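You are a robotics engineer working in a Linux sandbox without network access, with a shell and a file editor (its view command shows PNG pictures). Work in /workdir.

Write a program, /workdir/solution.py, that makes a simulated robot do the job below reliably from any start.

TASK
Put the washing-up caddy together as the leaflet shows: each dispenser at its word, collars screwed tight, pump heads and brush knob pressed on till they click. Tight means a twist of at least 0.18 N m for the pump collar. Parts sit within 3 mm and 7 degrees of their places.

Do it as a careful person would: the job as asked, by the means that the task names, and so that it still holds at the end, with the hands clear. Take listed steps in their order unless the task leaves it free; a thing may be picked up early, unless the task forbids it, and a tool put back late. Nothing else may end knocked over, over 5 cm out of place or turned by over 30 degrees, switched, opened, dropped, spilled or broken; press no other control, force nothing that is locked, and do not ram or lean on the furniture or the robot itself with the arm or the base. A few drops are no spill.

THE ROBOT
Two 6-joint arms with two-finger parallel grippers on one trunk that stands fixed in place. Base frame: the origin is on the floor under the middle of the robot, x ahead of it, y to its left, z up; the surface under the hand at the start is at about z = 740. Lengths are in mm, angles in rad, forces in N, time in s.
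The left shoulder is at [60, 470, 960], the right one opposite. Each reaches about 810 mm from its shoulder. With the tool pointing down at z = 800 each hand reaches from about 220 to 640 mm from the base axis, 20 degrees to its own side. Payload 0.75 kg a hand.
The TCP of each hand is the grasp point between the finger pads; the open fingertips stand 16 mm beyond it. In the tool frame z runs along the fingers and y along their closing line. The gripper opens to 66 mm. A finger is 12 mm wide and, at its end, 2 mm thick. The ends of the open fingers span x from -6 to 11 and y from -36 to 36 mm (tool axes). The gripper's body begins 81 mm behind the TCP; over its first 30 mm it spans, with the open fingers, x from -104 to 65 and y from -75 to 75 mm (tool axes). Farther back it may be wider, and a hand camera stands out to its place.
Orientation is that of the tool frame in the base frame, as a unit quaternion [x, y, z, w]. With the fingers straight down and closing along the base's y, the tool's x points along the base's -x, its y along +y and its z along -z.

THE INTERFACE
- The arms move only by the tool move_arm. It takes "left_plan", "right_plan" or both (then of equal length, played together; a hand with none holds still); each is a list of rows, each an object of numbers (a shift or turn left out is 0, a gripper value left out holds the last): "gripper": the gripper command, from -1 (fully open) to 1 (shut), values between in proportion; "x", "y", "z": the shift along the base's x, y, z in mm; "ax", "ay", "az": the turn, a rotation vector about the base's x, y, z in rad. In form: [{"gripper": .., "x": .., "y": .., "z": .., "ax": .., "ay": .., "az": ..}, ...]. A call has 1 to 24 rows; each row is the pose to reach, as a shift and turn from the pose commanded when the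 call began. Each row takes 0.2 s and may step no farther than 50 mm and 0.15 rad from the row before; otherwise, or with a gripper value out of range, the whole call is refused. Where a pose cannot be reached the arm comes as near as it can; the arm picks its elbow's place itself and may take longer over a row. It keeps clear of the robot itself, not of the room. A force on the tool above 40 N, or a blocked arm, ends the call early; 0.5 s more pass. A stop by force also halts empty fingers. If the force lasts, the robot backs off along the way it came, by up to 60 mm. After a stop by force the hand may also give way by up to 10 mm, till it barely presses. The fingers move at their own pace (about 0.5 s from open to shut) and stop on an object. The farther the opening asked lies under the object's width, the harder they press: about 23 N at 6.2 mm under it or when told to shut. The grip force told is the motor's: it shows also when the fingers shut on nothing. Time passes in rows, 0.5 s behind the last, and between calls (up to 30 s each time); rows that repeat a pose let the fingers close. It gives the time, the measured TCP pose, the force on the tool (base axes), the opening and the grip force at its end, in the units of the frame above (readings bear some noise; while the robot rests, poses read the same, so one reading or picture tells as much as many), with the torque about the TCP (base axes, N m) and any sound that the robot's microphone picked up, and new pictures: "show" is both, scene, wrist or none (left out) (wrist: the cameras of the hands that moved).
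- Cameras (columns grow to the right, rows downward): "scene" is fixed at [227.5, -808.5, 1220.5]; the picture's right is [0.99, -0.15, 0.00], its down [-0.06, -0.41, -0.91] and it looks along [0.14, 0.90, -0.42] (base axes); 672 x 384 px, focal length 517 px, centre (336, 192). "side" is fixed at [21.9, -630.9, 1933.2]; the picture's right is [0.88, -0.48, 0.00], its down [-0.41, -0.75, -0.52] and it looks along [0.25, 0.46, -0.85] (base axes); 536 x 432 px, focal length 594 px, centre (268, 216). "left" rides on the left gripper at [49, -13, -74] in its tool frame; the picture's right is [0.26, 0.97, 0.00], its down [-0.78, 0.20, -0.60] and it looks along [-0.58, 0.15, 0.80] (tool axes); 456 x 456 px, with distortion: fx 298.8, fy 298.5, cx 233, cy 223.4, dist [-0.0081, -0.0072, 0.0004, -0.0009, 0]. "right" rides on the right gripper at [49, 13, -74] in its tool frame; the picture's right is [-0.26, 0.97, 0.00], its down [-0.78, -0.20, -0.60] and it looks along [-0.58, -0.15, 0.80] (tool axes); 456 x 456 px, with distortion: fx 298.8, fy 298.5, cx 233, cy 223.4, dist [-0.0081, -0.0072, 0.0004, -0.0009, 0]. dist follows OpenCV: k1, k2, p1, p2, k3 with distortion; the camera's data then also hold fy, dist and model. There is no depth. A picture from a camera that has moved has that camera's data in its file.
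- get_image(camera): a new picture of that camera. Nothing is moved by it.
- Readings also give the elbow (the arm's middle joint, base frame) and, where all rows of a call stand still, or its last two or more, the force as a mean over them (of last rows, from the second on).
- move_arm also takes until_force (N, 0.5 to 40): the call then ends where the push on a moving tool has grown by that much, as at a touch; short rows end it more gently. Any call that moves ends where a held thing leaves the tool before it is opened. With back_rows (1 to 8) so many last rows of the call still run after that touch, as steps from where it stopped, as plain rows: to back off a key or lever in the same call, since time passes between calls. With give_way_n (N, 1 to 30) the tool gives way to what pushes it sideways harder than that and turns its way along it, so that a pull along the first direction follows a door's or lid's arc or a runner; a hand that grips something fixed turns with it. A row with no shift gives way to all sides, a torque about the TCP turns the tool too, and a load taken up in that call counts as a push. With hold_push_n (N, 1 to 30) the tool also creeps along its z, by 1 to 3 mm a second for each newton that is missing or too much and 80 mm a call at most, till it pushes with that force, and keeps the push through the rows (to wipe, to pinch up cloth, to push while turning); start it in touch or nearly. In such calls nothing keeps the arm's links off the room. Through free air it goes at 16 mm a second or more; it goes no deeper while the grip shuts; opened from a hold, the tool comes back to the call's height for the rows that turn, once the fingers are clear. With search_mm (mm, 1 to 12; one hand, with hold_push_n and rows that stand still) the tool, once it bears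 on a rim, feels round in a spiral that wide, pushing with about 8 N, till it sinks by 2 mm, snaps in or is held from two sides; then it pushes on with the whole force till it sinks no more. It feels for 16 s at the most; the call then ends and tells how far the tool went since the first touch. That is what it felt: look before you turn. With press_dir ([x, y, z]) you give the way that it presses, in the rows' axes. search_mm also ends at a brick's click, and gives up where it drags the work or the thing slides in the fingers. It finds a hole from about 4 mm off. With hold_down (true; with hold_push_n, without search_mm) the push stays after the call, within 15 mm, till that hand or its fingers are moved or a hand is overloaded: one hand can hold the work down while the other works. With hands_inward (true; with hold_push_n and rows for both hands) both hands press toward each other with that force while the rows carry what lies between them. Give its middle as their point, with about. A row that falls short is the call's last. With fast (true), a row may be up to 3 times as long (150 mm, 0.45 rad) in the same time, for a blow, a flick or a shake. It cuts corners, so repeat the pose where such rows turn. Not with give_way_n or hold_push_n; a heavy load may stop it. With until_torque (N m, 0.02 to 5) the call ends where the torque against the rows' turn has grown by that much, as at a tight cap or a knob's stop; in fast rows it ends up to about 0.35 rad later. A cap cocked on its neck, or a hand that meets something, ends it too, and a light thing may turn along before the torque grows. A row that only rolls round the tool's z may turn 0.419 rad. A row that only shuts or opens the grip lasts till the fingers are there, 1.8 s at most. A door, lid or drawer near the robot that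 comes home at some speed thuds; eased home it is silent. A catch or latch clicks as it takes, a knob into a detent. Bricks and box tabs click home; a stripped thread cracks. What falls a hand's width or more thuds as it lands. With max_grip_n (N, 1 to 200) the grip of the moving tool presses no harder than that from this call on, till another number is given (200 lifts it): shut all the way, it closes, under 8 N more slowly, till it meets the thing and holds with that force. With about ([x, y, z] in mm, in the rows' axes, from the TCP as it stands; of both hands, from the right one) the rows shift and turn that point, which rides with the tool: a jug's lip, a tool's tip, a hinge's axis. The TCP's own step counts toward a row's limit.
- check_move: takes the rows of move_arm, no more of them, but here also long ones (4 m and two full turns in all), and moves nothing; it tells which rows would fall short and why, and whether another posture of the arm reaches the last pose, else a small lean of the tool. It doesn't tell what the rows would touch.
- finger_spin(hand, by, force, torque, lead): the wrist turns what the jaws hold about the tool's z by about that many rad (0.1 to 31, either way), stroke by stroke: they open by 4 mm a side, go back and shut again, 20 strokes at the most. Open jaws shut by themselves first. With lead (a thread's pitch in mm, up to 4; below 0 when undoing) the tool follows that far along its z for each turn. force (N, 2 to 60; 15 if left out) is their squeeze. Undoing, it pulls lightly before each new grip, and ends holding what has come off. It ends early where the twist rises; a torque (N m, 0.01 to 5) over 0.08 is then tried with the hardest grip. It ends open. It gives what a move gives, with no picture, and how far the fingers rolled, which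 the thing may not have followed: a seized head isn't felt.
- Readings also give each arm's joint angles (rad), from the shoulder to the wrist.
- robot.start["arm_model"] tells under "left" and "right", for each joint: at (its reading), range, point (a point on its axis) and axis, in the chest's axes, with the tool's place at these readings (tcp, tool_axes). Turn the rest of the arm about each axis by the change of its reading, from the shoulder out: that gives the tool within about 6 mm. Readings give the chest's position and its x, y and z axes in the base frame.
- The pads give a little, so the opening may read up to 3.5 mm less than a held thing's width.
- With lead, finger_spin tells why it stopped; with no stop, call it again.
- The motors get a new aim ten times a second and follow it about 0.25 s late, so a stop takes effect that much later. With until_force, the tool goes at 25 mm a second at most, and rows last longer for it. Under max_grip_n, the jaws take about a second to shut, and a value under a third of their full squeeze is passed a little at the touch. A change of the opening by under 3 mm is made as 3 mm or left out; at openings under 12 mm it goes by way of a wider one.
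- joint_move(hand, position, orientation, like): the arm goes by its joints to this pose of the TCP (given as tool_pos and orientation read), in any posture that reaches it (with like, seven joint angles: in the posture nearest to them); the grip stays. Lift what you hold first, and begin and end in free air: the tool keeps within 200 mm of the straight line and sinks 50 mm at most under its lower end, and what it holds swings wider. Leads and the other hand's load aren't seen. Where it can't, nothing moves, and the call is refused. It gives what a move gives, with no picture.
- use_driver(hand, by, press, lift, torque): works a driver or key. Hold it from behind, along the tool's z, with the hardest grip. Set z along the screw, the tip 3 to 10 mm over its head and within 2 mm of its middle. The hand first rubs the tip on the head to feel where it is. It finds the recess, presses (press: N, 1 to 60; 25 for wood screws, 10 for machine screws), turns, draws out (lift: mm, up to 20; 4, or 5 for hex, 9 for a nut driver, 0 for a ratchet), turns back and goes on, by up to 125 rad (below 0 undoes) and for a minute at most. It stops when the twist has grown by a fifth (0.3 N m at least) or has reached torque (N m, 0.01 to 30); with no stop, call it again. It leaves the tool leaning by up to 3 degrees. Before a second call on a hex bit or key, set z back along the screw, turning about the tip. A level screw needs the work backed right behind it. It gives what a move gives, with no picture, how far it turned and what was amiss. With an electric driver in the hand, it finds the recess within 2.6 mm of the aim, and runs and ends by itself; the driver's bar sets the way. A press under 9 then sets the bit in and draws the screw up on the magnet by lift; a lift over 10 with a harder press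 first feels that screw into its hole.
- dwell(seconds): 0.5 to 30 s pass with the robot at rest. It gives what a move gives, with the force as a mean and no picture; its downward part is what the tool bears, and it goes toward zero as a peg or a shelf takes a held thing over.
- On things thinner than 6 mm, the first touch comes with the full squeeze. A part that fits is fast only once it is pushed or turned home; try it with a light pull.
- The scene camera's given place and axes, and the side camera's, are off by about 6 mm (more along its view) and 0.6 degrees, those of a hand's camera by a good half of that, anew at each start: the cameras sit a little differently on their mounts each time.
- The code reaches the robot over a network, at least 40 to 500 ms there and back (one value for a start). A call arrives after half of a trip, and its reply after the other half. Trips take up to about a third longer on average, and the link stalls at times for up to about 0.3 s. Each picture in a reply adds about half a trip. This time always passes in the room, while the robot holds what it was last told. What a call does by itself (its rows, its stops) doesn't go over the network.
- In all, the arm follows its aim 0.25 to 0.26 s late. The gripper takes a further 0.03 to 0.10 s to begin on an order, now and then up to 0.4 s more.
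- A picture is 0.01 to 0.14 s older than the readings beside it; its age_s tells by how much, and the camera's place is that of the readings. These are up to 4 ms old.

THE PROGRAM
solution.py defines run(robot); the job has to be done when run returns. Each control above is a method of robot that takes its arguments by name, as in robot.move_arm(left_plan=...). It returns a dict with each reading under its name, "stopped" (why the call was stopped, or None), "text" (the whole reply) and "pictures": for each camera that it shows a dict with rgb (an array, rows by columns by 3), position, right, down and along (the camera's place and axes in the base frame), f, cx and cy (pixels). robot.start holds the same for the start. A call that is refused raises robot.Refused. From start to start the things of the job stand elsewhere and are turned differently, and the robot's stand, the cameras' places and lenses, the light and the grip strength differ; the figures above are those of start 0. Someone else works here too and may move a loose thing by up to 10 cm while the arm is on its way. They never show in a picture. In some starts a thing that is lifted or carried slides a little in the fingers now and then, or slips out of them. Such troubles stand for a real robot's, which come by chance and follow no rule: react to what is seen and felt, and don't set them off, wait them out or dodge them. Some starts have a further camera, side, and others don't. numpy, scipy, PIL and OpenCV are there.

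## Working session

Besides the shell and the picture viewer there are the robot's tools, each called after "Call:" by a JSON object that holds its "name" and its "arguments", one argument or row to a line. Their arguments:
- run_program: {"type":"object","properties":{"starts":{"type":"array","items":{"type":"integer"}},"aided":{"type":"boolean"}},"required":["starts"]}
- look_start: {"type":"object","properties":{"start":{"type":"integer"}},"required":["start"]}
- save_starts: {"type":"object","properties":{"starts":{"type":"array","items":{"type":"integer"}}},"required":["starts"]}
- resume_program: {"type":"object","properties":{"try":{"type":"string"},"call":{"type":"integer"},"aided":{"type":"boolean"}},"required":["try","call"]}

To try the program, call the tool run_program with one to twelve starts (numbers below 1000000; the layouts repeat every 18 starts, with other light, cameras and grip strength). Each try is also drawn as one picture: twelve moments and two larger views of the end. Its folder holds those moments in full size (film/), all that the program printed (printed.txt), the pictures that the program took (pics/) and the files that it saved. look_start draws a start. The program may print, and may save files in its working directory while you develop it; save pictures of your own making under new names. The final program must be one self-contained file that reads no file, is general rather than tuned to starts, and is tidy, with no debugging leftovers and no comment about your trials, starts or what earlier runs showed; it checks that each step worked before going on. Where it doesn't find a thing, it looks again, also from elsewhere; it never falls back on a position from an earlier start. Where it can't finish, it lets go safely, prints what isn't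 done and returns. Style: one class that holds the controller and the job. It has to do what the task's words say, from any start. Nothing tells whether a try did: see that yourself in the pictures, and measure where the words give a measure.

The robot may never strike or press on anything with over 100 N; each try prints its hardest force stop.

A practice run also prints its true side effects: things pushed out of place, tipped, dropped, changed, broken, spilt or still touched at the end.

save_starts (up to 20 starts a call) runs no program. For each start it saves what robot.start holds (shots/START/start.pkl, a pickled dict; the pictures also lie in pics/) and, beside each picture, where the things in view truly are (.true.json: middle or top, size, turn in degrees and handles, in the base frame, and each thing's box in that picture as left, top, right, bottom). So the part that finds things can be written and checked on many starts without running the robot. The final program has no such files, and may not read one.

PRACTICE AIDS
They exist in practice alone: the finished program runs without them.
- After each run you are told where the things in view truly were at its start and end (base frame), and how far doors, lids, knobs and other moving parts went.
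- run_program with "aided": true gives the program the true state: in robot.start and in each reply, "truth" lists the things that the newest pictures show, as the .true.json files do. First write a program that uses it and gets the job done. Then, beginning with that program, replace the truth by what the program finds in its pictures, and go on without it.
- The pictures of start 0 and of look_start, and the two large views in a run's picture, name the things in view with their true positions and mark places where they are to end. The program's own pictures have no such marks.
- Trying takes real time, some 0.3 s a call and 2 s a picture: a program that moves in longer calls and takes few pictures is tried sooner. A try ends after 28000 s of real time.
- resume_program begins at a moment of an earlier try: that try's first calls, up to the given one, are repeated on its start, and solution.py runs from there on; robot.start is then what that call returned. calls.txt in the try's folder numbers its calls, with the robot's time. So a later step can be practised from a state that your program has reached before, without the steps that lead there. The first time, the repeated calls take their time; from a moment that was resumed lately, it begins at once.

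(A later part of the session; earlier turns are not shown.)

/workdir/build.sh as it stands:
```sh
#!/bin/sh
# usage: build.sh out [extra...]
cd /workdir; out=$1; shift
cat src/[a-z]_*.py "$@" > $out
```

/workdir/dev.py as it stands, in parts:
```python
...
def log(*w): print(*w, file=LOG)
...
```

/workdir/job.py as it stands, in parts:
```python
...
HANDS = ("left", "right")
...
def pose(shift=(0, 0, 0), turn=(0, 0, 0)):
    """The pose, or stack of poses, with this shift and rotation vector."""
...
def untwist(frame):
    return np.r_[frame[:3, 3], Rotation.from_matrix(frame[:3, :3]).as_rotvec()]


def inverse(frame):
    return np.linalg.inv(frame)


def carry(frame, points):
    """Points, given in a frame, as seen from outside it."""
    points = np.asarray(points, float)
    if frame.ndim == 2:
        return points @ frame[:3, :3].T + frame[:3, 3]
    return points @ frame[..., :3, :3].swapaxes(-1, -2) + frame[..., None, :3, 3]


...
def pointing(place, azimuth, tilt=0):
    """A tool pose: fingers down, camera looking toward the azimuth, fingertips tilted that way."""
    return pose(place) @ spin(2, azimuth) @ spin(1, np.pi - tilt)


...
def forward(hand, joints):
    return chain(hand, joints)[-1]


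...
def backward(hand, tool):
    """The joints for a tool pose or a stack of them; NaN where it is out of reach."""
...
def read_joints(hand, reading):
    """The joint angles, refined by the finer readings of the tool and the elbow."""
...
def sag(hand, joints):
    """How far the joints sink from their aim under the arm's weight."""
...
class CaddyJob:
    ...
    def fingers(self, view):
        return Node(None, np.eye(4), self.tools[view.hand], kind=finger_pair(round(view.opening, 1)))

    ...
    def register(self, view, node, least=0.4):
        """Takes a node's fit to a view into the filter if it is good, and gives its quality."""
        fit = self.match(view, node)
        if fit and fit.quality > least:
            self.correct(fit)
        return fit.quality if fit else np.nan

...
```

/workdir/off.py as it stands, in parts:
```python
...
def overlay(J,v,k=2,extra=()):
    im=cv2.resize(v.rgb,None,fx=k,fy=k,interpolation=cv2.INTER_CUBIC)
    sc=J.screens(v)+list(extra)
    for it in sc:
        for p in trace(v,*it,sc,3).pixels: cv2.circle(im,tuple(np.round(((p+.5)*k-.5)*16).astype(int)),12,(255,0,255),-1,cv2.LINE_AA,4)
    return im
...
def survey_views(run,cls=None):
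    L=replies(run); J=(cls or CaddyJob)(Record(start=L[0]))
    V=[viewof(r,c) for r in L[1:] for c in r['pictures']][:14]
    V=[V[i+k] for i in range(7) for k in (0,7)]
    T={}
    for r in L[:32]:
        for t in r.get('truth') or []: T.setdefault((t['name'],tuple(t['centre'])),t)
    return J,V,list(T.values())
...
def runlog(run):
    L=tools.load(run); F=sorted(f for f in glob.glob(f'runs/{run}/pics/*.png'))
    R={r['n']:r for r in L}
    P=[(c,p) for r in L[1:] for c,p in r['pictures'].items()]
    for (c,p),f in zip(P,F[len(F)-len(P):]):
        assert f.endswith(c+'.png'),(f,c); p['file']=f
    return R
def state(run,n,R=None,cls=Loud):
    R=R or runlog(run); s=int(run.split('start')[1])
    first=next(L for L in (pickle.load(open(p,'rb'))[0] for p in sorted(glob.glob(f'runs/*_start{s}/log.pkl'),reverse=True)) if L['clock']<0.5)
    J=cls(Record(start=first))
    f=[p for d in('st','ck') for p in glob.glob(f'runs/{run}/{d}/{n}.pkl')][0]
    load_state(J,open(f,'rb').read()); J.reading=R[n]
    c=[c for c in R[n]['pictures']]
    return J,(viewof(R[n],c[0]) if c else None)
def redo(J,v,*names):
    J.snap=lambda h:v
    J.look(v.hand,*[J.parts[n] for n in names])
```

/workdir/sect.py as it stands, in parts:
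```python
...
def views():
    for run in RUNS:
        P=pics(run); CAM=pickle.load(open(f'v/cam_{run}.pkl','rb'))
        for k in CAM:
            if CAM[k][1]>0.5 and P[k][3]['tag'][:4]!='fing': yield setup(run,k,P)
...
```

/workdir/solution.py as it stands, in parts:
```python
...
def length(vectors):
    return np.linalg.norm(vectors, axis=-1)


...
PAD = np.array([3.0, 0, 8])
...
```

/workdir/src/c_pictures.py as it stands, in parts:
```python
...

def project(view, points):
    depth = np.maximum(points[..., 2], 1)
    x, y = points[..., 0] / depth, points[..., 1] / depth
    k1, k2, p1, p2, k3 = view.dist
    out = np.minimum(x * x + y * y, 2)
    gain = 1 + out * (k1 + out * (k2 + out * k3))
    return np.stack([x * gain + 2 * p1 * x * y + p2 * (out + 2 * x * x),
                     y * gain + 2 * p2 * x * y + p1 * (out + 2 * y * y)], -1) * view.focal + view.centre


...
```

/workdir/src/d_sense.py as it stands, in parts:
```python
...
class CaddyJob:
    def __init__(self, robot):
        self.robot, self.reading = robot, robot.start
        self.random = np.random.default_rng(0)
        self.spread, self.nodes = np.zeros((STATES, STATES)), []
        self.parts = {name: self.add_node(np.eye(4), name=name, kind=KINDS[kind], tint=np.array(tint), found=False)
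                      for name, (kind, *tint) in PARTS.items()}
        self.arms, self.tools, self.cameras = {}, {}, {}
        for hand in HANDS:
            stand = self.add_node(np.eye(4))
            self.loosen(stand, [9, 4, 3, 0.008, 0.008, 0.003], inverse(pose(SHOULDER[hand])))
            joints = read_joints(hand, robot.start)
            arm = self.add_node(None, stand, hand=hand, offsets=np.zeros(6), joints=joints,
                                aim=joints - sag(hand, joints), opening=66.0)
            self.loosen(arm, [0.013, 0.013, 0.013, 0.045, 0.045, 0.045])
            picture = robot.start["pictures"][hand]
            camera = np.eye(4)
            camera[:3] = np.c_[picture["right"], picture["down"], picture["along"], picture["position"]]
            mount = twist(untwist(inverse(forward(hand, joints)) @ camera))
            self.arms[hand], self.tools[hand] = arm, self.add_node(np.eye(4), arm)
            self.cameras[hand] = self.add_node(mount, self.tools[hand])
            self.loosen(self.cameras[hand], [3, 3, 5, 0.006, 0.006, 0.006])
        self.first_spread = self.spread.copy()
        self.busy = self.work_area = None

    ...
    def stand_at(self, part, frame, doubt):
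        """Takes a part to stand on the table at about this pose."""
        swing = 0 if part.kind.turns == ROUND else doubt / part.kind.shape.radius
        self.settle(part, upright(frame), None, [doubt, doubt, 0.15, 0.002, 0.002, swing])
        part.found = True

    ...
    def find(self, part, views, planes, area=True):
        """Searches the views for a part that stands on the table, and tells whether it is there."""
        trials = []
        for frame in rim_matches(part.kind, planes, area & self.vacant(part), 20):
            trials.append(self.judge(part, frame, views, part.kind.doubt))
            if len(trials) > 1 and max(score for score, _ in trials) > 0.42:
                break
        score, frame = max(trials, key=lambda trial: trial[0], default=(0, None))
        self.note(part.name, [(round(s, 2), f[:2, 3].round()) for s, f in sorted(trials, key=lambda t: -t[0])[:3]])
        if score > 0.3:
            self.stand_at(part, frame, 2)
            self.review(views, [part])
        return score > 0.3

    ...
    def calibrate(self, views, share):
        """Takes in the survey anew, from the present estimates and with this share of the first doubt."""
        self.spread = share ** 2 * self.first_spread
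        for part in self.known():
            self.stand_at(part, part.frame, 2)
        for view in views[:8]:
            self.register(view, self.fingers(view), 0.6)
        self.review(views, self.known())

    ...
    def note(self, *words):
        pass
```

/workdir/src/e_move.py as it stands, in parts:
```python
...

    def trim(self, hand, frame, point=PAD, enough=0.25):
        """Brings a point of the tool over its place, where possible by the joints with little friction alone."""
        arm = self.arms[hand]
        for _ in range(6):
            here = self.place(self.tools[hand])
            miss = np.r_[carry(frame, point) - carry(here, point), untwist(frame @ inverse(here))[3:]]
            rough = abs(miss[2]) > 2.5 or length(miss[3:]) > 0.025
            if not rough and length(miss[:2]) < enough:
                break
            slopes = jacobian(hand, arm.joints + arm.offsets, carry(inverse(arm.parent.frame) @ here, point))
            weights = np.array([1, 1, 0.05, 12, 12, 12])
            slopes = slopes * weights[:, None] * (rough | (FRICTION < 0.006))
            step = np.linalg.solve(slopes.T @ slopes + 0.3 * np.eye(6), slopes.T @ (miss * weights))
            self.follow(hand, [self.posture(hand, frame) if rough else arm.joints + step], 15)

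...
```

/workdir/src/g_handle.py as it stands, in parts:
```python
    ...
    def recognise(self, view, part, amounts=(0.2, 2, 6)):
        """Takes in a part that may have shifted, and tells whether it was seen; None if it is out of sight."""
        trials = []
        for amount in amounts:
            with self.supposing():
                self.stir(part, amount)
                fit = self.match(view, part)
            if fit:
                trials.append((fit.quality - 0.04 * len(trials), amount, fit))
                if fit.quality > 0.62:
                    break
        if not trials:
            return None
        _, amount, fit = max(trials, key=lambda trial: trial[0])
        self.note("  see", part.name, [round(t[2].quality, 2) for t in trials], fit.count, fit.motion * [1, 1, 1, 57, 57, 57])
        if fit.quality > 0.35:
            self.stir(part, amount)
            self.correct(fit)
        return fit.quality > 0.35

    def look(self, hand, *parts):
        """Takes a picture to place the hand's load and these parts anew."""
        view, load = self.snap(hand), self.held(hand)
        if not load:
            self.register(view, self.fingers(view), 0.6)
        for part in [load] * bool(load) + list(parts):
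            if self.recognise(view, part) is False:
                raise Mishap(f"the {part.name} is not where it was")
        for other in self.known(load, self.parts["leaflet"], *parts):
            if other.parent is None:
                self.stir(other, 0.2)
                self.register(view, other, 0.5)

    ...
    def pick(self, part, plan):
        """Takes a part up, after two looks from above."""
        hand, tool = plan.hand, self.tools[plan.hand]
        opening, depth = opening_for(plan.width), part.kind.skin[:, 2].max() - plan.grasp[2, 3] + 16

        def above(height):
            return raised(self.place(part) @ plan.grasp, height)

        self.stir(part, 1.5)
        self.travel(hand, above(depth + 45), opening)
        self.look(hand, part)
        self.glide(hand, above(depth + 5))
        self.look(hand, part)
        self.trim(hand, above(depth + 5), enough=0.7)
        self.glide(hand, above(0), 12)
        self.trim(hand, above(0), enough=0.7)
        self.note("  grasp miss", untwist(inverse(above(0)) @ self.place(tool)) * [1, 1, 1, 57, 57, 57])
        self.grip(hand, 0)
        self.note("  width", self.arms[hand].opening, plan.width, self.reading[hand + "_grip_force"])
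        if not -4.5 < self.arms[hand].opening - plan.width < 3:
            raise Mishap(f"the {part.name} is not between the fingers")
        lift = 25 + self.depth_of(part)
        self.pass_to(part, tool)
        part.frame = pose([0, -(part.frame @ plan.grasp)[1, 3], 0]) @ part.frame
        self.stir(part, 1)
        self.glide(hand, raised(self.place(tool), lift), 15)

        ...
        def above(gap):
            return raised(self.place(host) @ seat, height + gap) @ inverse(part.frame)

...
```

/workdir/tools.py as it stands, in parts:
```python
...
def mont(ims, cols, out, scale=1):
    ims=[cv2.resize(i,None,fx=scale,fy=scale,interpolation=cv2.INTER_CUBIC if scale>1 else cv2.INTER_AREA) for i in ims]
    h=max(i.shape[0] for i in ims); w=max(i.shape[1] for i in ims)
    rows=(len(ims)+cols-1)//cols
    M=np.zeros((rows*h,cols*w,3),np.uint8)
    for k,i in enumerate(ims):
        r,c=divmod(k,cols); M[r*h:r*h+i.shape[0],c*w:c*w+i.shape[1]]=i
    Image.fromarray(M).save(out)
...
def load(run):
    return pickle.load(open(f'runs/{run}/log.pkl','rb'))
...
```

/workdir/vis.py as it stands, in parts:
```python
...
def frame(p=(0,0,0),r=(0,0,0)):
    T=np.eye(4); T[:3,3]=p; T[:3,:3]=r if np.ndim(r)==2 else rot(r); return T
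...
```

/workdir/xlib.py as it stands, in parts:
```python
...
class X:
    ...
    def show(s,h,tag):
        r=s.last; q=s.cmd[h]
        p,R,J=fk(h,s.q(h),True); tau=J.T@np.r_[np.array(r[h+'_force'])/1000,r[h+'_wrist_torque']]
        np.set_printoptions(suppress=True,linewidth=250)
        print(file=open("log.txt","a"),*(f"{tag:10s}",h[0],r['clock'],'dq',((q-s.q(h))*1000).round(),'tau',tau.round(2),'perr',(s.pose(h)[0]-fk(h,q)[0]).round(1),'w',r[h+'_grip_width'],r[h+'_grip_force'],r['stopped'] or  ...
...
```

View /workdir/v/a.png

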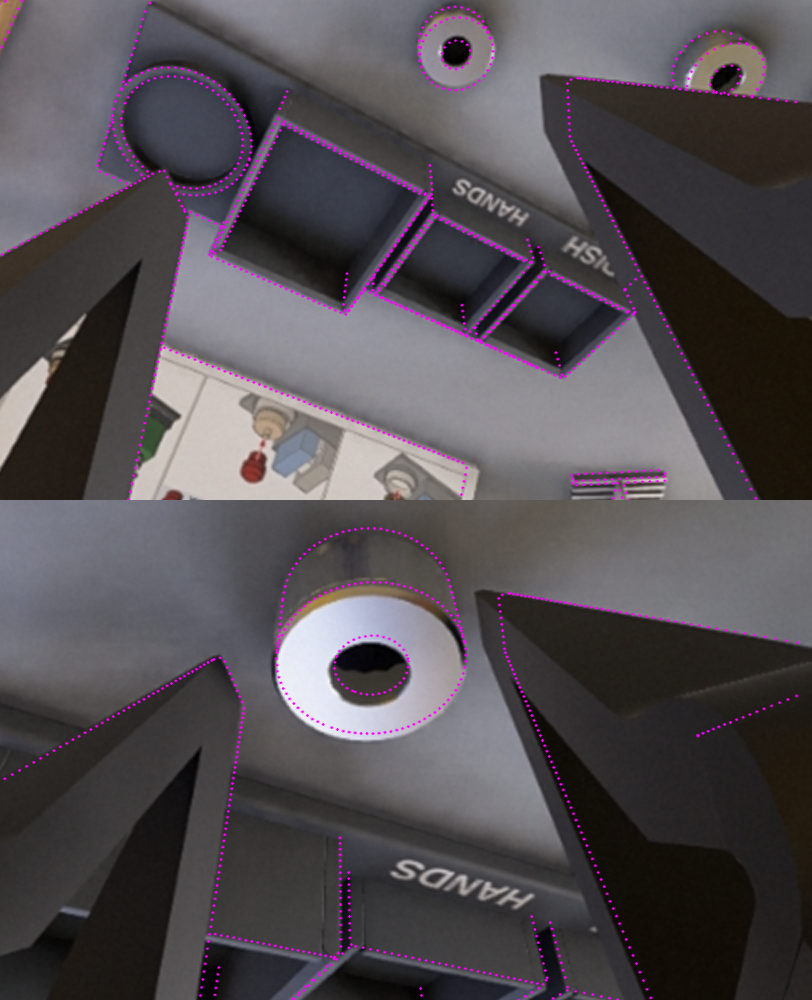

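```bash
cd /workdir && export OMP_NUM_THREADS=1 OPENBLAS_NUM_THREADS=1 && cat > t12.py <<'E'
from off import *
def silhouette(views):
    logs=np.median([v.logs for v in views],0).mean(2)
    level=np.median(logs[:len(logs)//3])
    logs=np.clip(logs,level-float(sys.argv[1]),level-0.1)
    return Record(**dict(vars(views[0]),logs=np.dstack([logs]*3).astype(np.float32),fields={}))
ims=[]
for run in sorted(glob.glob('runs/01[012]_start*')):
    run=run[5:]
    J,V,T=survey_views(run); o=run
    for h in HANDS:
        vs=[v for v in V if v.hand==h]; s=silhouette(vs); m0=J.cameras[h].frame.copy()
        q=J.register(s,J.fingers(s),0.3); a=untwist(inverse(m0)@J.cameras[h].frame)
        tip0=carry(inverse(J.cameras[h].frame),[3,0,16])
        qs=[J.register(v,J.fingers(v),0.3) for v in vs]
        tip1=carry(inverse(J.cameras[h].frame),[3,0,16])
        o+=f' | q{q:.2f} {a[:3]} then {np.mean(qs):.2f} dtip {tip1-tip0}'
        s.rgb=np.clip((s.logs-s.logs.min())/np.ptp(s.logs)*200+30,0,255).astype(np.uint8)
        if h=='right': ims.append(overlay(J,s,1)[110:456])
    print(o)
tools.mont(ims[:8],4,'v/a.png',0.8)
E
python t12.py 0.5
```

```text
010_start0 | q0.86 [ 1.89 -3.96  1.23] then 0.84 dtip [ 0.08  0.03 -0.17] | q0.77 [ 2.64  0.02 -4.8 ] then 0.76 dtip [-0.03  0.14 -0.48]
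011_start1 | q0.77 [-0.21  3.75 -5.2 ] then 0.77 dtip [ 0.05  0.07 -0.31] | q0.86 [ 3.29 -1.29  4.46] then 0.84 dtip [ 0.07  0.15 -0.45]
011_start10 | q0.86 [ 2.17 -1.39  2.71] then 0.86 dtip [ 0.07  0.19 -0.42] | q0.88 [0.69 1.34 3.4 ] then 0.86 dtip [ 0.02  0.03 -0.17]
011_start11 | q0.81 [ 0.7  -1.12 -2.54] then 0.79 dtip [ 0.09  0.21 -0.57] | q0.90 [-3.92 -1.46 10.27] then 0.90 dtip [-0.   -0.03 -0.32]
011_start14 | q0.77 [1.33 1.39 1.72] then 0.85 dtip [ 0.06  0.24 -0.42] | q0.81 [2.35 0.01 0.07] then 0.81 dtip [ 0.    0.08 -0.33]
011_start16 | q0.78 [ 2.27  0.62 -3.21] then 0.79 dtip [ 0.1   0.09 -0.28] | q0.72 [  3.91   0.67 -12.74] then 0.73 dtip [-0.05  0.07 -0.3 ]
011_start2 | q0.85 [-1.54 -1.41  2.03] then 0.84 dtip [ 0.11  0.03 -0.11] | q0.78 [ 4.53 -1.53 -2.25] then 0.77 dtip [ 0.    0.1  -0.27]
011_start3 | q0.71 [-2.57  2.26 -1.31] then 0.75 dtip [ 0.08  0.28 -0.58] | q0.85 [-1.75 -0.9  -0.05] then 0.84 dtip [ 0.01  0.09 -0.35]
011_start4 | q0.79 [ 0.58 -1.54 -3.9 ] then 0.82 dtip [ 0.1   0.24 -0.51] | q0.71 [ 2.15  2.37 -7.35] then 0.72 dtip [ 0.01  0.17 -0.45]
011_start5 | q0.73 [ -1.1   -1.3  -14.21] then 0.75 dtip [ 0.11  0.1  -0.33] | q0.73 [ 2.82  2.01 -5.41] then 0.74 dtip [-0.05 -0.07 -0.12]
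011_start6 | q0.81 [-2.39 -0.57  0.12] then 0.80 dtip [ 0.09  0.19 -0.4 ] | q0.86 [0.77 1.36 3.89] then 0.86 dtip [ 0.04  0.14 -0.36]
011_start8 | q0.87 [-0.32  3.65  8.77] then 0.84 dtip [ 0.06  0.12 -0.39] | q0.84 [-1.24 -0.24  0.84] then 0.87 dtip [ 0.02  0.1  -0.18]
011_start9 | q0.66 [-0.75 -2.38 -6.61] then 0.75 dtip [ 0.16  0.42 -0.94] | q0.76 [ 1.03  4.83 -2.56] then 0.74 dtip [ 0.    0.1  -0.34]
012_start0 | q0.87 [ 1.86 -3.99  1.21] then 0.84 dtip [ 0.08  0.05 -0.19] | q0.77 [ 2.48 -0.14 -4.65] then 0.76 dtip [-0.01  0.12 -0.3 ]
```

View /workdir/v/a.png

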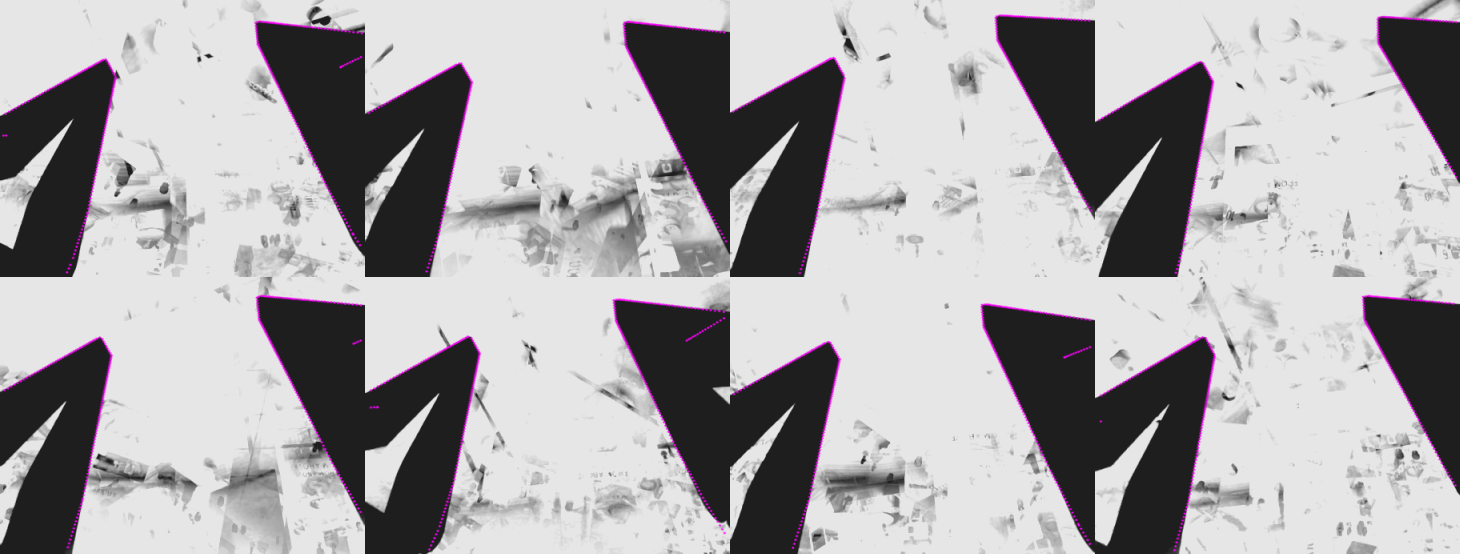

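```bash
cd /workdir && python - <<'E'
s=open('src/c_pictures.py').read()
s=s.replace('''def project(view, points):''','''def silhouette(views):
    """One view in which the fingers, which stay put in all the views, are black on white."""
    logs = np.median([view.logs for view in views], 0).mean(2)
    level = np.median(logs[:len(logs) // 3])
    return Record(**dict(vars(views[0]), logs=np.dstack([np.clip(logs, level - 0.5, level - 0.1)] * 3), fields={}))


def project(view, points):''')
open('src/c_pictures.py','w').write(s)
s=open('src/d_sense.py').read()
s=s.replace("[3, 3, 5, 0.006, 0.006, 0.006]","[3, 3, 7, 0.006, 0.006, 0.006]")
s=s.replace('''        for view in views[:8]:
            self.register(view, self.fingers(view), 0.6)
''','''        for hand in HANDS:
            own = [view for view in views if view.hand == hand]
            for view in [silhouette(own)] + own[:3]:
                self.register(view, self.fingers(view), 0.5)
''')
open('src/d_sense.py','w').write(s)
s=open('src/g_handle.py').read()
s=s.replace('''        if not load:
            self.register(view, self.fingers(view), 0.6)
''','')
s=s.replace("[round(t[2].quality, 2) for t in trials]","np.array([t[2].quality for t in trials])")
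s=s.replace("self.trim(hand, above(0), enough=0.7)","self.trim(hand, above(0), enough=0.7, free=False)")
open('src/g_handle.py','w').write(s)
s=open('src/e_move.py').read()
s=s.replace("def trim(self, hand, frame, point=PAD, enough=0.25):","def trim(self, hand, frame, point=PAD, enough=0.25, free=True):")
s=s.replace("        for _ in range(6):\n            here","        for _ in range(6 if free else 2):\n            here")
s=s.replace("rough = abs(miss[2]) > 2.5 or length(miss[3:]) > 0.025","rough = free and (abs(miss[2]) > 3 or length(miss[3:]) > 0.025)")
open('src/e_move.py','w').write(s)
s=open('src/d_sense.py').read()
import re
s=re.sub(r"        self.note\(.*trials.*\n","",s)
s=s.replace("        if score > 0.3:\n            self.stand_at(part, frame, 2)","        self.note(part.name, round(float(score), 2))\n        if score > 0.3:\n            self.stand_at(part, frame, 2)")
open('src/d_sense.py','w').write(s)
E
./build.sh solution.py dev.py x2.py
```

```text
(no output)
```

Call:
{"name": "run_program", "arguments": {
  "starts": [0],
  "aided": true
}}

```text
start 0: the program ran to its end; ended at 185 s after 88 calls; force stops 0; side effects: none; picture: runs/013_start0/film.png
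truly, at the start (base frame, mm): caddy base middle [502.0, 9.0, 760.0], turned -86.0 degrees; dish soap dispenser middle [417.0, 367.0, 794.0], turned -117.0 degrees; soap pump middle [520.0, -213.0, 819.0], turned -97.0 degrees; hand soap dispenser middle [321.0, 163.0, 794.0], turned -7.0 degrees; soap pump middle [580.0, -220.0, 819.0], turned -97.0 degrees; drain grid middle [622.0, 303.0, 768.0], turned 131.0 degrees; pumice block middle [385.0, 247.0, 767.0], turned 45.0 degrees; laundry soap bar middle [422.0, -279.0, 767.0], turned 87.0 degrees; brush dish middle [384.0, -178.0, 752.0], turned -21.0 degrees; brush head middle [311.0, -288.0, 764.0], turned -139.0 degrees; pump collar middle [409.0, -14.0, 748.0], turned -70.0 degrees; pump head middle [309.0, 3.0, 750.0], turned 125.0 degrees; pump collar middle [355.0, 88.0, 748.0], turned -33.0 degrees; pump head middle [358.0, -108.0, 750.0], turned -72.0 degrees; brush knob middle [604.0, -117.0, 756.0], turned 68.0 degrees; pump block middle [550.0, -217.0, 776.0], turned -97.0 degrees
truly, at the end (base frame, mm): caddy base middle [502.0, 9.0, 760.0], turned -86.0 degrees; dish soap dispenser middle [417.0, 367.0, 794.0], turned -117.0 degrees; soap pump middle [520.0, -213.0, 819.0], turned -97.0 degrees; hand soap dispenser middle [321.0, 163.0, 794.0], turned -7.0 degrees; soap pump middle [580.0, -220.0, 819.0], turned -97.0 degrees; drain grid middle [622.0, 303.0, 768.0], turned 131.0 degrees; pumice block middle [385.0, 247.0, 767.0], turned 45.0 degrees; laundry soap bar middle [422.0, -279.0, 767.0], turned 87.0 degrees; brush dish middle [384.0, -178.0, 752.0], turned -21.0 degrees; brush head middle [311.0, -288.0, 764.0], turned -139.0 degrees; pump collar middle [313.0, -63.0, 748.0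], turned -55.0 degrees; pump head middle [309.0, 3.0, 750.0], turned 125.0 degrees; pump collar middle [303.0, 79.0, 748.0], turned -42.0 degrees; pump head middle [309.0, -217.0, 750.0], turned -14.0 degrees; brush knob middle [604.0, -117.0, 756.0], turned 68.0 degrees; plate hoop middle [480.0, -645.0, 793.0], turned -90.0 degrees
Traceback (most recent call last):
  File "solution.py", line 1372, in run
    experiment(J)
    ~~~~~~~~~~^^^
  File "solution.py", line 1384, in experiment
    J.pick(p, P); J.set_down(P.hand, P.spot, P.width)
    ~~~~~~^^^^^^
  File "solution.py", line 1241, in pick
    raise Mishap(f"the {part.name} is not between the fingers")
<run_path>.Mishap: the second collar is not between the fingers
```

```bash
cd /workdir && cut -c1-150 runs/013_start0/log.txt | grep -v "^  File\|^    [a-zA-Z~^]" | grep -v "^ snap" | tail -92 | head -90
```

```text
   f17 step [   0  -38 -158    0  196    1] err [ 4.4 -2.  -3.5 -0.2 -3.  11.4] [ 0.06 -2.    1.78]
   f18 step [ -651  -445   449    -4     0 -2351] err [ -4.5  -0.1   0.3  -3.4  -1.6 -12.1] [ 0.24  1.72 -0.06]
   f19 step [  887  1139 -1230     7    89    87] err [-0.6 -1.  -7.2  1.7  3.1  4.1] [0.51 0.63 2.7 ]
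   f21 step [ -135  -301   520    -2  -215 -1139] err [ -1.5   0.7  13.4  -3.5 -14.   -7. ] [ 0.39 -1.51 -4.26]
   f23 step [ 243 -115   -6    3  123 2049] err [ 2.2 -5.8 -2.7  1.  -1.9  9.3] [-0.57  1.26  3.38]
   f25 step [-342  210 -182   -1  -17 -549] err [ 0.3 -1.4  2.5 -5.5  0.3 -3.5] [ 0.07 -1.15 -0.07]
   f27 step [ -43 -142  226    5  -84  861] err [-1.6  1.4  2.6  4.6  1.3 -0.9] [-0.88 -0.4  -1.39]
   f29 step [  20 -451  457   -5  -12 -681] err [-3.7 -3.9  3.5  1.5 -4.8 -0.5] [ 0.41 -0.79  0.22]
   f31 step [ 207  380 -386   -2   11 1906] err [-1.  -1.5  4.4  0.2 -1.8 -2. ] [-0.25 -0.86 -0.61]
   f33 step [   0  -25 -168    0  193    0] err [ 1.9 -0.6 -0.  -0.3 -2.9  1.9] [-0.2   0.91  0.28]
   f34 step [ -836  -670   744     0   -71 -2535] err [ 2.8  1.2 -3.8 -3.3  2.2 -1.5] [ 0.52 -0.02  0.85]
leaflet 0.57
pump block 0.57
DISH dispenser 0.52
HANDS dispenser 0.59
soap 0.75
brush 0.6
knob 0.56
grid 0.54
dish 0.62
pumice 0.63
first head 0.63
second head 0.56
first collar 0.48
second collar 0.45
== survey call 34 t=71.6 cpu=23
[410.   0.] ['first head', 'first collar', 'second collar']
first head right 0.0 [ 310. -210.]
   f35 step [ 849 1030 -595   37 -442  549] err [  2.1 -12.6  10.1   3.2  -1.8   0.6] [-2.13 -0.08  3.42]
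  see first head [0.72] 60 [-0.74 -0.39 -0.17 -0.1   0.08 -0.07]
   f37 step [ -1  87   3  -3 -86   1] err [-1.   0.7 -4.6 -2.9 -4.2  2.8] [2.34 1.17 0.81]
  see first head [0.66] 83 [-0.06  0.4   0.29 -0.12  0.14  0.11]
   f39 step [ 1  0  0  3 11 -5] err [-0.6  3.8 -2.3  0.2 -2.3 -0.5] [ 0.65  0.31 -1.26]
   f40 step [1 0 0 0 3 0] err [-0.9  0.5 -1.4  2.6  3.2 -1.2] [-0.13 -0.13  0.11]
   f41 step [  1  36  11  -3 -56   1] err [ 0.6  4.2 -4.1 -3.3 11.3  5.6] [-0.88 -1.27 -1.05]
   f42 step [-1  0  0  3 -8 -6] err [ 0.3  0.1  7.1 -1.6 -2.3 -5.8] [-1.42 -1.79 -1.74]
   f43 step [  0   0   0   2 -11   6] err [-1.2 -1.8  4.2  3.9  3.9 -7.1] [-1.36 -1.51 -0.13]
  grasp miss [ 1.79 -1.03  2.87 -0.05  0.27 -0.2 ]
  width 20.0 20.4 22.9
   f45 step [  0 -51  -2   0  53   0] err [ -1.6   9.7 -14.9   0.2  -6.1   7.4] [ 3.9   3.28 -1.  ]
  see first head [0.74] 103 [-0.11  0.17  0.51 -1.25  0.13 -0.75]
   f47 step [  0 -38  -7   0  45   0] err [-0.1  1.2 -0.8 -0.  -0.2  0.5] [ 0.12  0.07 -0.38]
   f48 step [  -59  -247   586    21  -343 -1081] err [ 2.1 -5.  10.4  1.1 -3.9 -6.5] [-2.59 -1.44 -0.12]
  see first head [0.74] 103 [ 0.02 -0.12 -0.01 -0.42  0.4  -0.36]
   f50 step [ -1   0   0  -3 -16   2] err [ 1.2  0.2  4.5  0.4 -4.8  7.1] [-1.07 -0.44 -0.89]
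   f51 step [ -1  59  -6   1 -49  -9] err [ -1.7  -4.8  -6.6   8.1   7.7 -14. ] [1.47 1.94 2.89]
  down [0.92 2.37 0.97 0.34 0.1  0.33]
   f53 step [  0 -76  -3  -3  80   3] err [-0.3 -2.5 -6.5 -2.8 -1.2  1.4] [2.74 2.14 2.23]
  see first head [0.66] 78 [-0.24  0.52 -0.29 -0.12  0.1   0.05]
== cleared call 54 t=125.9 cpu=24
first collar right 0.17453292519943295 [310. -70.]
   f55 step [  0 -75 -14  -2  89   3] err [-0.4  0.2 -0.8 -4.3  1.4  9.3] [ 0.5  -0.53  0.05]
   f56 step [ 121  516 -934  -38  289  677] err [ -0.7  -2.6  -2.    7.5   3.3 -13.3] [-0.51  0.8   2.04]
  see first collar [0.59 0.58 0.58] 91 [-0.03  0.31 -0.24  0.03  0.06 -0.  ]
   f58 step [  0  64  29  -7 -93  16] err [ 0.7 -1.2  3.9 -0.6 -2.6  1. ] [-0.58 -0.27 -0.43]
  see first collar [0.52 0.53 0.53] 119 [ 0.28  0.16 -0.08  0.03 -0.01  0.  ]
   f60 step [-1  0  0  1 -6 -2] err [ 1.1  0.6  6.4 -1.4 -5.1  1.8] [-1.08 -0.69 -2.1 ]
   f61 step [-1  0  0  1 -6 -1] err [ 0.3  0.2  0.5 -0.6  4.3 -0.4] [-0.69 -0.76 -0.4 ]
   f62 step [ 0  0  0  1 -5  0] err [-2.6  0.6 -0.2  2.3 -2.   1.6] [ 1.11 -0.4  -0.18]
   f63 step [ 3  0  0 -2  2 -2] err [-0.9 -0.4  3.3  1.6 -1.2 -7.2] [-0.28 -0.78 -0.76]
   f64 step [  1   3 -20  -1  27   6] err [ 1.6 -2.7 -3.6 -0.6 -0.7  7.8] [0.46 1.89 2.67]
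   f65 step [-2  0  0  1  9 -9] err [ 1.5  0.9 -6.3  0.9  2.8 -0.6] [0.02 1.66 1.33]
   f66 step [ -1  36  10  -2 -45   2] err [-1.1 -1.3  2.4 -1.9  0.2 -0.2] [ 0.39 -1.05  0.  ]
   f67 step [ 1  0  0  2 -3  0] err [-1.   0.8 -0.1 -2.1  3.5  0.2] [ 0.2  -1.19 -0.59]
   f68 step [ 1  0  0  2 -4  0] err [-0.8 -0.3  0.3 -1.7  3.5  0.2] [ 0.15 -1.03 -0.05]
  grasp miss [ 0.69 -0.85  0.27  0.1   0.07 -0.  ]
  width 30.9 31 22.9
   f70 step [  0 -45  -2   1  47  -2] err [ -0.6   6.2   1.3   3.2 -14.2  -9.5] [ 0.64  1.11 -3.45]
  see first collar [0.55 0.6  0.63] 141 [-1.52 -1.12  3.13 -1.59  1.74 -1.05]
   f72 step [  82 -299  623   47 -358 -218] err [ 4.7  9.8  5.9 -0.8  7.9  8.3] [-4.95 -3.69 -6.48]
  see first collar [0.6  0.62 0.63] 141 [-0.04  0.03 -0.   -0.13  0.12  0.1 ]
   f74 step [ -6 -11  -7   4  -8 -13] err [ 1.  -7.5 -7.6 -0.8 -0.6  2.4] [2.13 4.   5.65]
   f75 step [-1  8  8  0  1 -2] err [-1.2 -7.6  4.7 -1.2  0.  -5.8] [ 0.32 -0.82  2.37]
   f76 step [  1  59  -5   3 -51   3] err [-1.6 -6.2 -7.5  1.7  3.9  3.8] [2.41 2.74 4.71]
  down [ 3.18  2.22  2.78  0.49 -0.33 -0.37]
   f78 step [  0 -59  -2  -2  61   3] err [12.8  2.8 -5.3 -3.2 -1.2  8. ] [-3.9   4.63  0.12]
  see first collar [0.46 0.46 0.46] 117 [-1.83  3.78 -0.36 -0.05  0.   -0.01]
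== cleared call 79 t=164.6 cpu=26
second collar left 0.17453292519943295 [480. 210.]
   f80 step [   1 -310 -388   -8  698   13] err [-3.4  4.7 -2.7 -1.2 -3.1  2.9] [ 2.41  0.26 -1.16]
   f81 step [-1005  -681   741    -4   181    61] err [-12.2  13.3  -7.2  -0.9  -0.8  -4.6] [ 2.8  -3.04 -0.93]
   f82 step [ 955 1143 -763 -128 -217 2350] err [-4.3 -5.   0.8 -4.3  1.4  6.9] [2.38 1.61 2.32]
  see second collar [0.58 0.59 0.59] 98 [-0.45 -0.58  1.54  0.16  0.08 -0.  ]
   f84 step [  5  72  16   0 -85   9] err [ 7.4  1.1 -3.5 -1.6 -0.8  6. ] [-1.83 -3.02  0.26]
  see second collar [0.   0.03 0.02] 122 [0. 0. 0. 0. 0. 0.]
   f86 step [-8  0  0  2  4 -7] err [-2.6  2.7  0.8  3.9 -2.8 -4.3] [ 0.21  0.55 -1.65]
   f87 step [  2  34   0  -7 -35  11] err [-0.4 -3.9  2.7  0.   1.3 -0.7] [-0.1   0.51  1.3 ]
  grasp miss [-0.73  0.23 -1.27 -0.01 -0.    0.  ]
  width 0.0 31 18.1
Traceback (most recent call last):
```

```bash
cd /workdir && export OMP_NUM_THREADS=1 OPENBLAS_NUM_THREADS=1 && cat > t8.py <<'E'
from off import *
L=pickle.load(open(f'runs/{sys.argv[1]}/log.pkl','rb'))
np.set_printoptions(precision=1,formatter={'float':lambda x:f'{x:5.1f}'})
h=sys.argv[2]
q=read_joints(h,L[0]); p=forward(h,q)[:3,3]; C=pointing(p+[0,0,6.3],0); qp=backward(h,C)
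for i,r in enumerate(L[1:int(sys.argv[4])],1):
        rows=r['call'][1].get(h+'_plan')
        if not rows: continue
        w=rows[-1]; R=pose([0,0,0],[w['ax'],w['ay'],w['az']]); N=R@C; N[:3,3]=C[:3,3]+[w['x'],w['y'],w['z']]; C=N
        qn=read_joints(h,r); qc=backward(h,C)
        lag=qc+sag(h,qn)-qn
        if i>=int(sys.argv[3]): print(f'{i} {len(rows):2d} dcmd',1000*np.clip(qc-qp,-.099,.099),'dq',1000*np.clip(qn-q,-.099,.099),'lag',1000*lag)
        q=qn; qp=qc
E
python t8.py 013_start0 right 35 80
```

```text
35 17 dcmd [ 99.0  99.0 -99.0  42.7 -99.0  99.0] dq [ 99.0  99.0 -99.0  40.5 -99.0  99.0] lag [  3.2  27.8  -1.3  -3.2   0.2  13.0]
36  1 dcmd [  0.0   0.0   0.0   0.0   0.0   0.0] dq [  0.3   0.8   3.0   0.1  -2.5   0.1] lag [  2.8  27.0  -4.3  -3.4   2.8  13.0]
37  5 dcmd [ -7.4  83.9  -9.1  -6.4 -87.9   2.2] dq [ -2.5  87.7  -1.2  -5.4 -90.6   3.9] lag [ -2.1  24.1 -12.4  -4.3   5.5  11.2]
38  1 dcmd [  0.0   0.0   0.0   0.0   0.0   0.0] dq [ -0.3   0.5  -0.9  -0.1   0.5  -0.1] lag [ -1.8  23.6 -11.4  -4.2   5.0  11.3]
39  3 dcmd [  6.2   0.1   0.0   6.0  16.2 -14.2] dq [  0.3   3.8  -2.3   3.1   8.9  -5.7] lag [  4.1  20.0  -9.0  -1.3  12.3   2.8]
40  3 dcmd [  0.6   0.0  -0.0   0.2   3.2   9.2] dq [ -0.3   0.5  -1.4   2.4   6.4  -0.8] lag [  4.9  19.5  -7.6  -3.6   9.2  12.8]
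41  5 dcmd [  0.9  38.2  23.7  -6.6 -60.4   1.8] dq [  1.5  40.2   7.1  -6.0 -44.9   6.9] lag [  4.3  17.7   8.9  -4.1  -6.3   7.7]
42  3 dcmd [ -6.0  -0.0   0.0   6.7  -7.7 -14.6] dq [ -0.3   0.1   7.1   1.7 -10.0 -11.4] lag [ -1.4  17.5   1.9   0.9  -4.0   4.5]
43  3 dcmd [ -0.3   0.0  -0.0   1.6 -11.1  14.7] dq [ -1.6  -1.8   4.2   5.6  -7.2  -1.5] lag [ -0.2  19.3  -2.4  -3.1  -7.9  20.7]
44  1 dcmd [  0.0   0.0   0.0   0.0   0.0   0.0] dq [  1.9  -0.5   0.3  -0.8  -8.3  13.1] lag [ -2.0  19.9  -2.7  -2.3   0.4   7.6]
45  5 dcmd [  0.0 -76.0 -16.3  -0.1  48.9  13.1] dq [ -1.5 -41.0 -17.3   0.2  47.1   7.6] lag [ -0.5 -15.4  -1.5  -2.6   2.2  13.2]
46  1 dcmd [  0.0   0.0   0.0   0.0   0.0   0.0] dq [ -0.3  -0.6  -0.3   0.5  -0.1  -0.3] lag [ -0.2 -14.7  -1.3  -3.1   2.2  13.5]
47  3 dcmd [  0.0 -35.5 -10.0   0.1  44.6  -0.4] dq [ -0.0 -36.6  -7.7  -0.1  44.5   0.7] lag [ -0.2 -14.0  -3.5  -2.8   2.2  12.4]
48 11 dcmd [-55.3 -99.0  99.0  16.3 -99.0 -99.0] dq [-57.2 -99.0  99.0  21.6 -99.0 -99.0] lag [  1.7  16.5   5.2  -8.1  -6.5  16.2]
49  1 dcmd [  0.0   0.0   0.0   0.0   0.0   0.0] dq [  0.0   0.7   0.2  -0.0  -0.3  -0.0] lag [  1.7  15.8   5.0  -8.1  -6.1  16.2]
50  3 dcmd [ -1.3   0.0  -0.0  -7.0 -16.5  11.8] dq [  0.1   0.2   4.5  -2.7 -21.0   9.5] lag [  0.4  15.7   0.4 -12.4  -1.6  18.6]
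51  6 dcmd [ -1.3  57.6 -19.0   3.5 -49.2 -17.0] dq [ -3.0  54.3 -12.9   9.1 -41.5 -22.9] lag [  2.1  19.6  -5.7 -17.9  -9.3  24.5]
52  1 dcmd [  0.0   0.0   0.0   0.0   0.0   0.0] dq [  0.2   1.8  -2.0  -6.6   0.2   4.0] lag [  1.8  17.9  -3.8 -11.3  -9.5  20.5]
53  5 dcmd [ -0.0 -99.0 -12.2  -3.1  92.1   0.5] dq [ -0.2 -79.0  -9.9  -5.3  78.6   4.6] lag [  2.0  -8.3  -5.8  -9.1   3.9  16.4]
54  1 dcmd [  0.0   0.0   0.0   0.0   0.0   0.0] dq [ -0.1  -0.4  -0.2   0.5  -0.6  -0.2] lag [  2.1  -7.9  -5.6  -9.6   4.5  16.7]
55  3 dcmd [  0.0 -75.7 -15.5  -0.7  88.4   1.4] dq [ -0.3 -74.7 -15.0  -6.2  90.6  11.9] lag [  2.5  -9.7  -5.9  -4.1   2.3   6.1]
56  8 dcmd [ 99.0  99.0 -99.0 -33.6  99.0  99.0] dq [ 99.0  99.0 -99.0 -30.9  99.0  99.0] lag [  4.8  17.3  -3.8  -6.8   0.2  14.2]
57  1 dcmd [  0.0   0.0   0.0   0.0   0.0   0.0] dq [  2.7   0.1  -0.1  -5.3  -0.6   7.0] lag [  2.1  17.3  -3.7  -1.5   0.8   7.2]
58  4 dcmd [ -0.0  64.1  42.9 -12.7 -97.2  24.0] dq [  0.3  62.8  33.3  -7.8 -95.6  17.4] lag [  1.7  18.9   5.8  -6.4  -0.8  13.8]
59  1 dcmd [  0.0   0.0   0.0   0.0   0.0   0.0] dq [ -0.1   0.7  -0.2  -0.0  -0.0  -0.0] lag [  1.8  18.3   6.0  -6.3  -0.7  13.8]
60  3 dcmd [ -4.1  -0.0   0.1   4.3  -5.7 -10.7] dq [  0.1   0.6   6.4  -0.4 -10.7   0.1] lag [ -2.4  17.6  -0.4  -1.7   4.3   3.1]
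61  3 dcmd [ -1.1  -0.0   0.0   0.9  -6.0  -1.4] dq [ -0.8   0.2   0.5   0.3  -1.7  -1.8] lag [ -2.7  17.5  -0.8  -1.1   0.0   3.5]
62  3 dcmd [ -0.3   0.0  -0.0   0.5  -5.2   9.4] dq [ -2.9   0.6  -0.2   2.9  -7.2   2.0] lag [ -0.1  16.9  -0.6  -3.5   2.0  10.9]
63  3 dcmd [  8.0   0.0   0.0  -5.7   6.3 -10.8] dq [  1.7  -0.4   3.3  -0.7   0.6  -8.9] lag [  6.2  17.3  -3.9  -8.4   7.7   9.1]
64  3 dcmd [  0.8   3.9 -34.3  -0.6  26.9  15.0] dq [  2.4   0.4 -24.1  -1.4  26.0  14.1] lag [  4.6  20.8 -14.1  -7.6   8.7  10.0]
65  3 dcmd [ -7.1  -0.0   0.1   4.5   8.7 -17.6] dq [ -0.2   0.9  -6.3   2.1  11.7  -9.2] lag [ -2.3  19.9  -7.7  -5.2   5.7   1.7]
66  5 dcmd [ -1.5  35.7  23.3  -5.7 -49.3  11.5] dq [ -2.6  34.6  12.7  -4.0 -45.1   2.0] lag [ -1.2  21.2   2.8  -6.9   1.5  11.2]
67  3 dcmd [  6.5  -0.0  -0.0   5.3  -3.0   0.0] dq [  0.1   0.8  -0.1  -0.3   0.4   0.1] lag [  5.2  20.3   2.8  -1.4  -2.0  11.1]
68  3 dcmd [  1.0  -0.0  -0.0   2.0  -4.2   0.0] dq [  0.1  -0.3   0.3   0.3  -0.7  -0.0] lag [  6.0  20.6   2.5   0.3  -5.4  11.2]
69  1 dcmd [  0.0   0.0   0.0   0.0   0.0   0.0] dq [  6.2  -0.2   0.9   1.8  -6.7   0.3] lag [ -0.1  20.8   1.6  -1.5   1.3  10.9]
70  6 dcmd [ -0.0 -71.9 -15.4   2.8  44.4 -10.8] dq [ -0.5 -38.9  -1.0   4.2  33.1 -11.2] lag [  0.4 -12.4 -12.8  -3.0  12.6  11.3]
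71  1 dcmd [  0.0   0.0   0.0   0.0   0.0   0.0] dq [ -0.1  -0.5  -0.9   0.2   0.6  -0.6] lag [  0.5 -11.9 -11.9  -3.2  12.0  11.9]
72  6 dcmd [ 90.0 -99.0  99.0  40.9 -99.0 -99.0] dq [ 86.7 -99.0  99.0  46.1 -99.0 -99.0] lag [  3.8   5.0  -0.9  -8.4  -1.7  11.2]
73  1 dcmd [  0.0   0.0   0.0   0.0   0.0   0.0] dq [  0.2  -0.2   0.9  -0.2  -1.3   0.1] lag [  3.6   5.2  -1.8  -8.2  -0.4  11.1]
74  4 dcmd [-11.1 -32.8 -22.3   4.0  -9.3 -12.8] dq [ -5.0 -18.1 -15.0   3.5  -8.5 -10.6] lag [ -2.5  -9.6  -9.0  -7.7  -1.3   8.9]
75  4 dcmd [ -0.9  31.3  22.2   0.5   5.3  -2.3] dq [ -2.1   0.0  12.3  -0.8   0.7  -7.9] lag [ -1.3  21.6   0.8  -6.4   3.3  14.6]
76  7 dcmd [  6.5  56.0 -20.2   2.3 -55.0  13.4] dq [ -0.4  52.5 -12.4   4.8 -47.0   7.3] lag [  5.7  25.7  -7.2  -8.9  -4.7  20.7]
77  1 dcmd [  0.0   0.0   0.0   0.0   0.0   0.0] dq [ -9.1   0.5  -1.4  -3.8  -1.2  -4.1] lag [ 14.8  25.2  -5.8  -5.1  -3.5  24.8]
78  6 dcmd [  0.0 -90.5 -10.0  -6.7  67.6   1.2] dq [ 12.9 -56.4  -6.9  -5.4  59.6  10.7] lag [  1.9  -9.4  -8.8  -6.5   4.4  15.4]
79  1 dcmd [  0.0   0.0   0.0   0.0   0.0   0.0] dq [  0.0  -0.5  -0.4   0.0   0.3   0.0] lag [  1.8  -8.8  -8.3  -6.5   4.1  15.4]
```

```bash
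cd /workdir && export OMP_NUM_THREADS=1 OPENBLAS_NUM_THREADS=1 && cat > show.py <<'E'
# usage: show.py RUN n1[:focus,focus] n2 ...   raw crop and overlay (state as it was after the look)
from off import *
run=sys.argv[1]; R=runlog(run); ims=[]; opts=dict(a.split('=') for a in sys.argv[2:] if '=' in a)
k=float(opts.get('k',2)); x0,y0,x1,y1=eval(opts.get('box','90,60,370,340')); raw=int(opts.get('raw',0))
for a in sys.argv[2:]:
    if '=' in a: continue
    n,_,f=a.partition(':'); J,v=state(run,int(n),R); print(n)
    try: redo(J,v,*[x for x in f.split(',') if x])
    except Mishap as e: print(e)
    sl=np.s_[int(y0*k):int(y1*k),int(x0*k):int(x1*k)]
    if raw: ims.append(cv2.resize(v.rgb,None,fx=k,fy=k,interpolation=cv2.INTER_CUBIC)[sl])
    if raw<2: ims.append(overlay(J,v,k)[sl])
tools.mont(ims,int(opts.get('cols',3)),'v/a.png'); print('ok')
E
python show.py 013_start0 "59:first collar" 71 46 raw=1 k=2.5 box=130,80,350,300 cols=2
```

```text
59
  see first collar [0.52 0.53 0.53] 119 [ 0.28  0.16 -0.08  0.03 -0.01  0.  ]
71
  see first collar [0.54 0.6  0.58] 141 [-1.5  -1.08  3.09 -1.55  1.73 -1.04]
46
  see first head [0.73] 103 [-0.13  0.25  0.38 -1.28  0.04 -0.57]
ok
```

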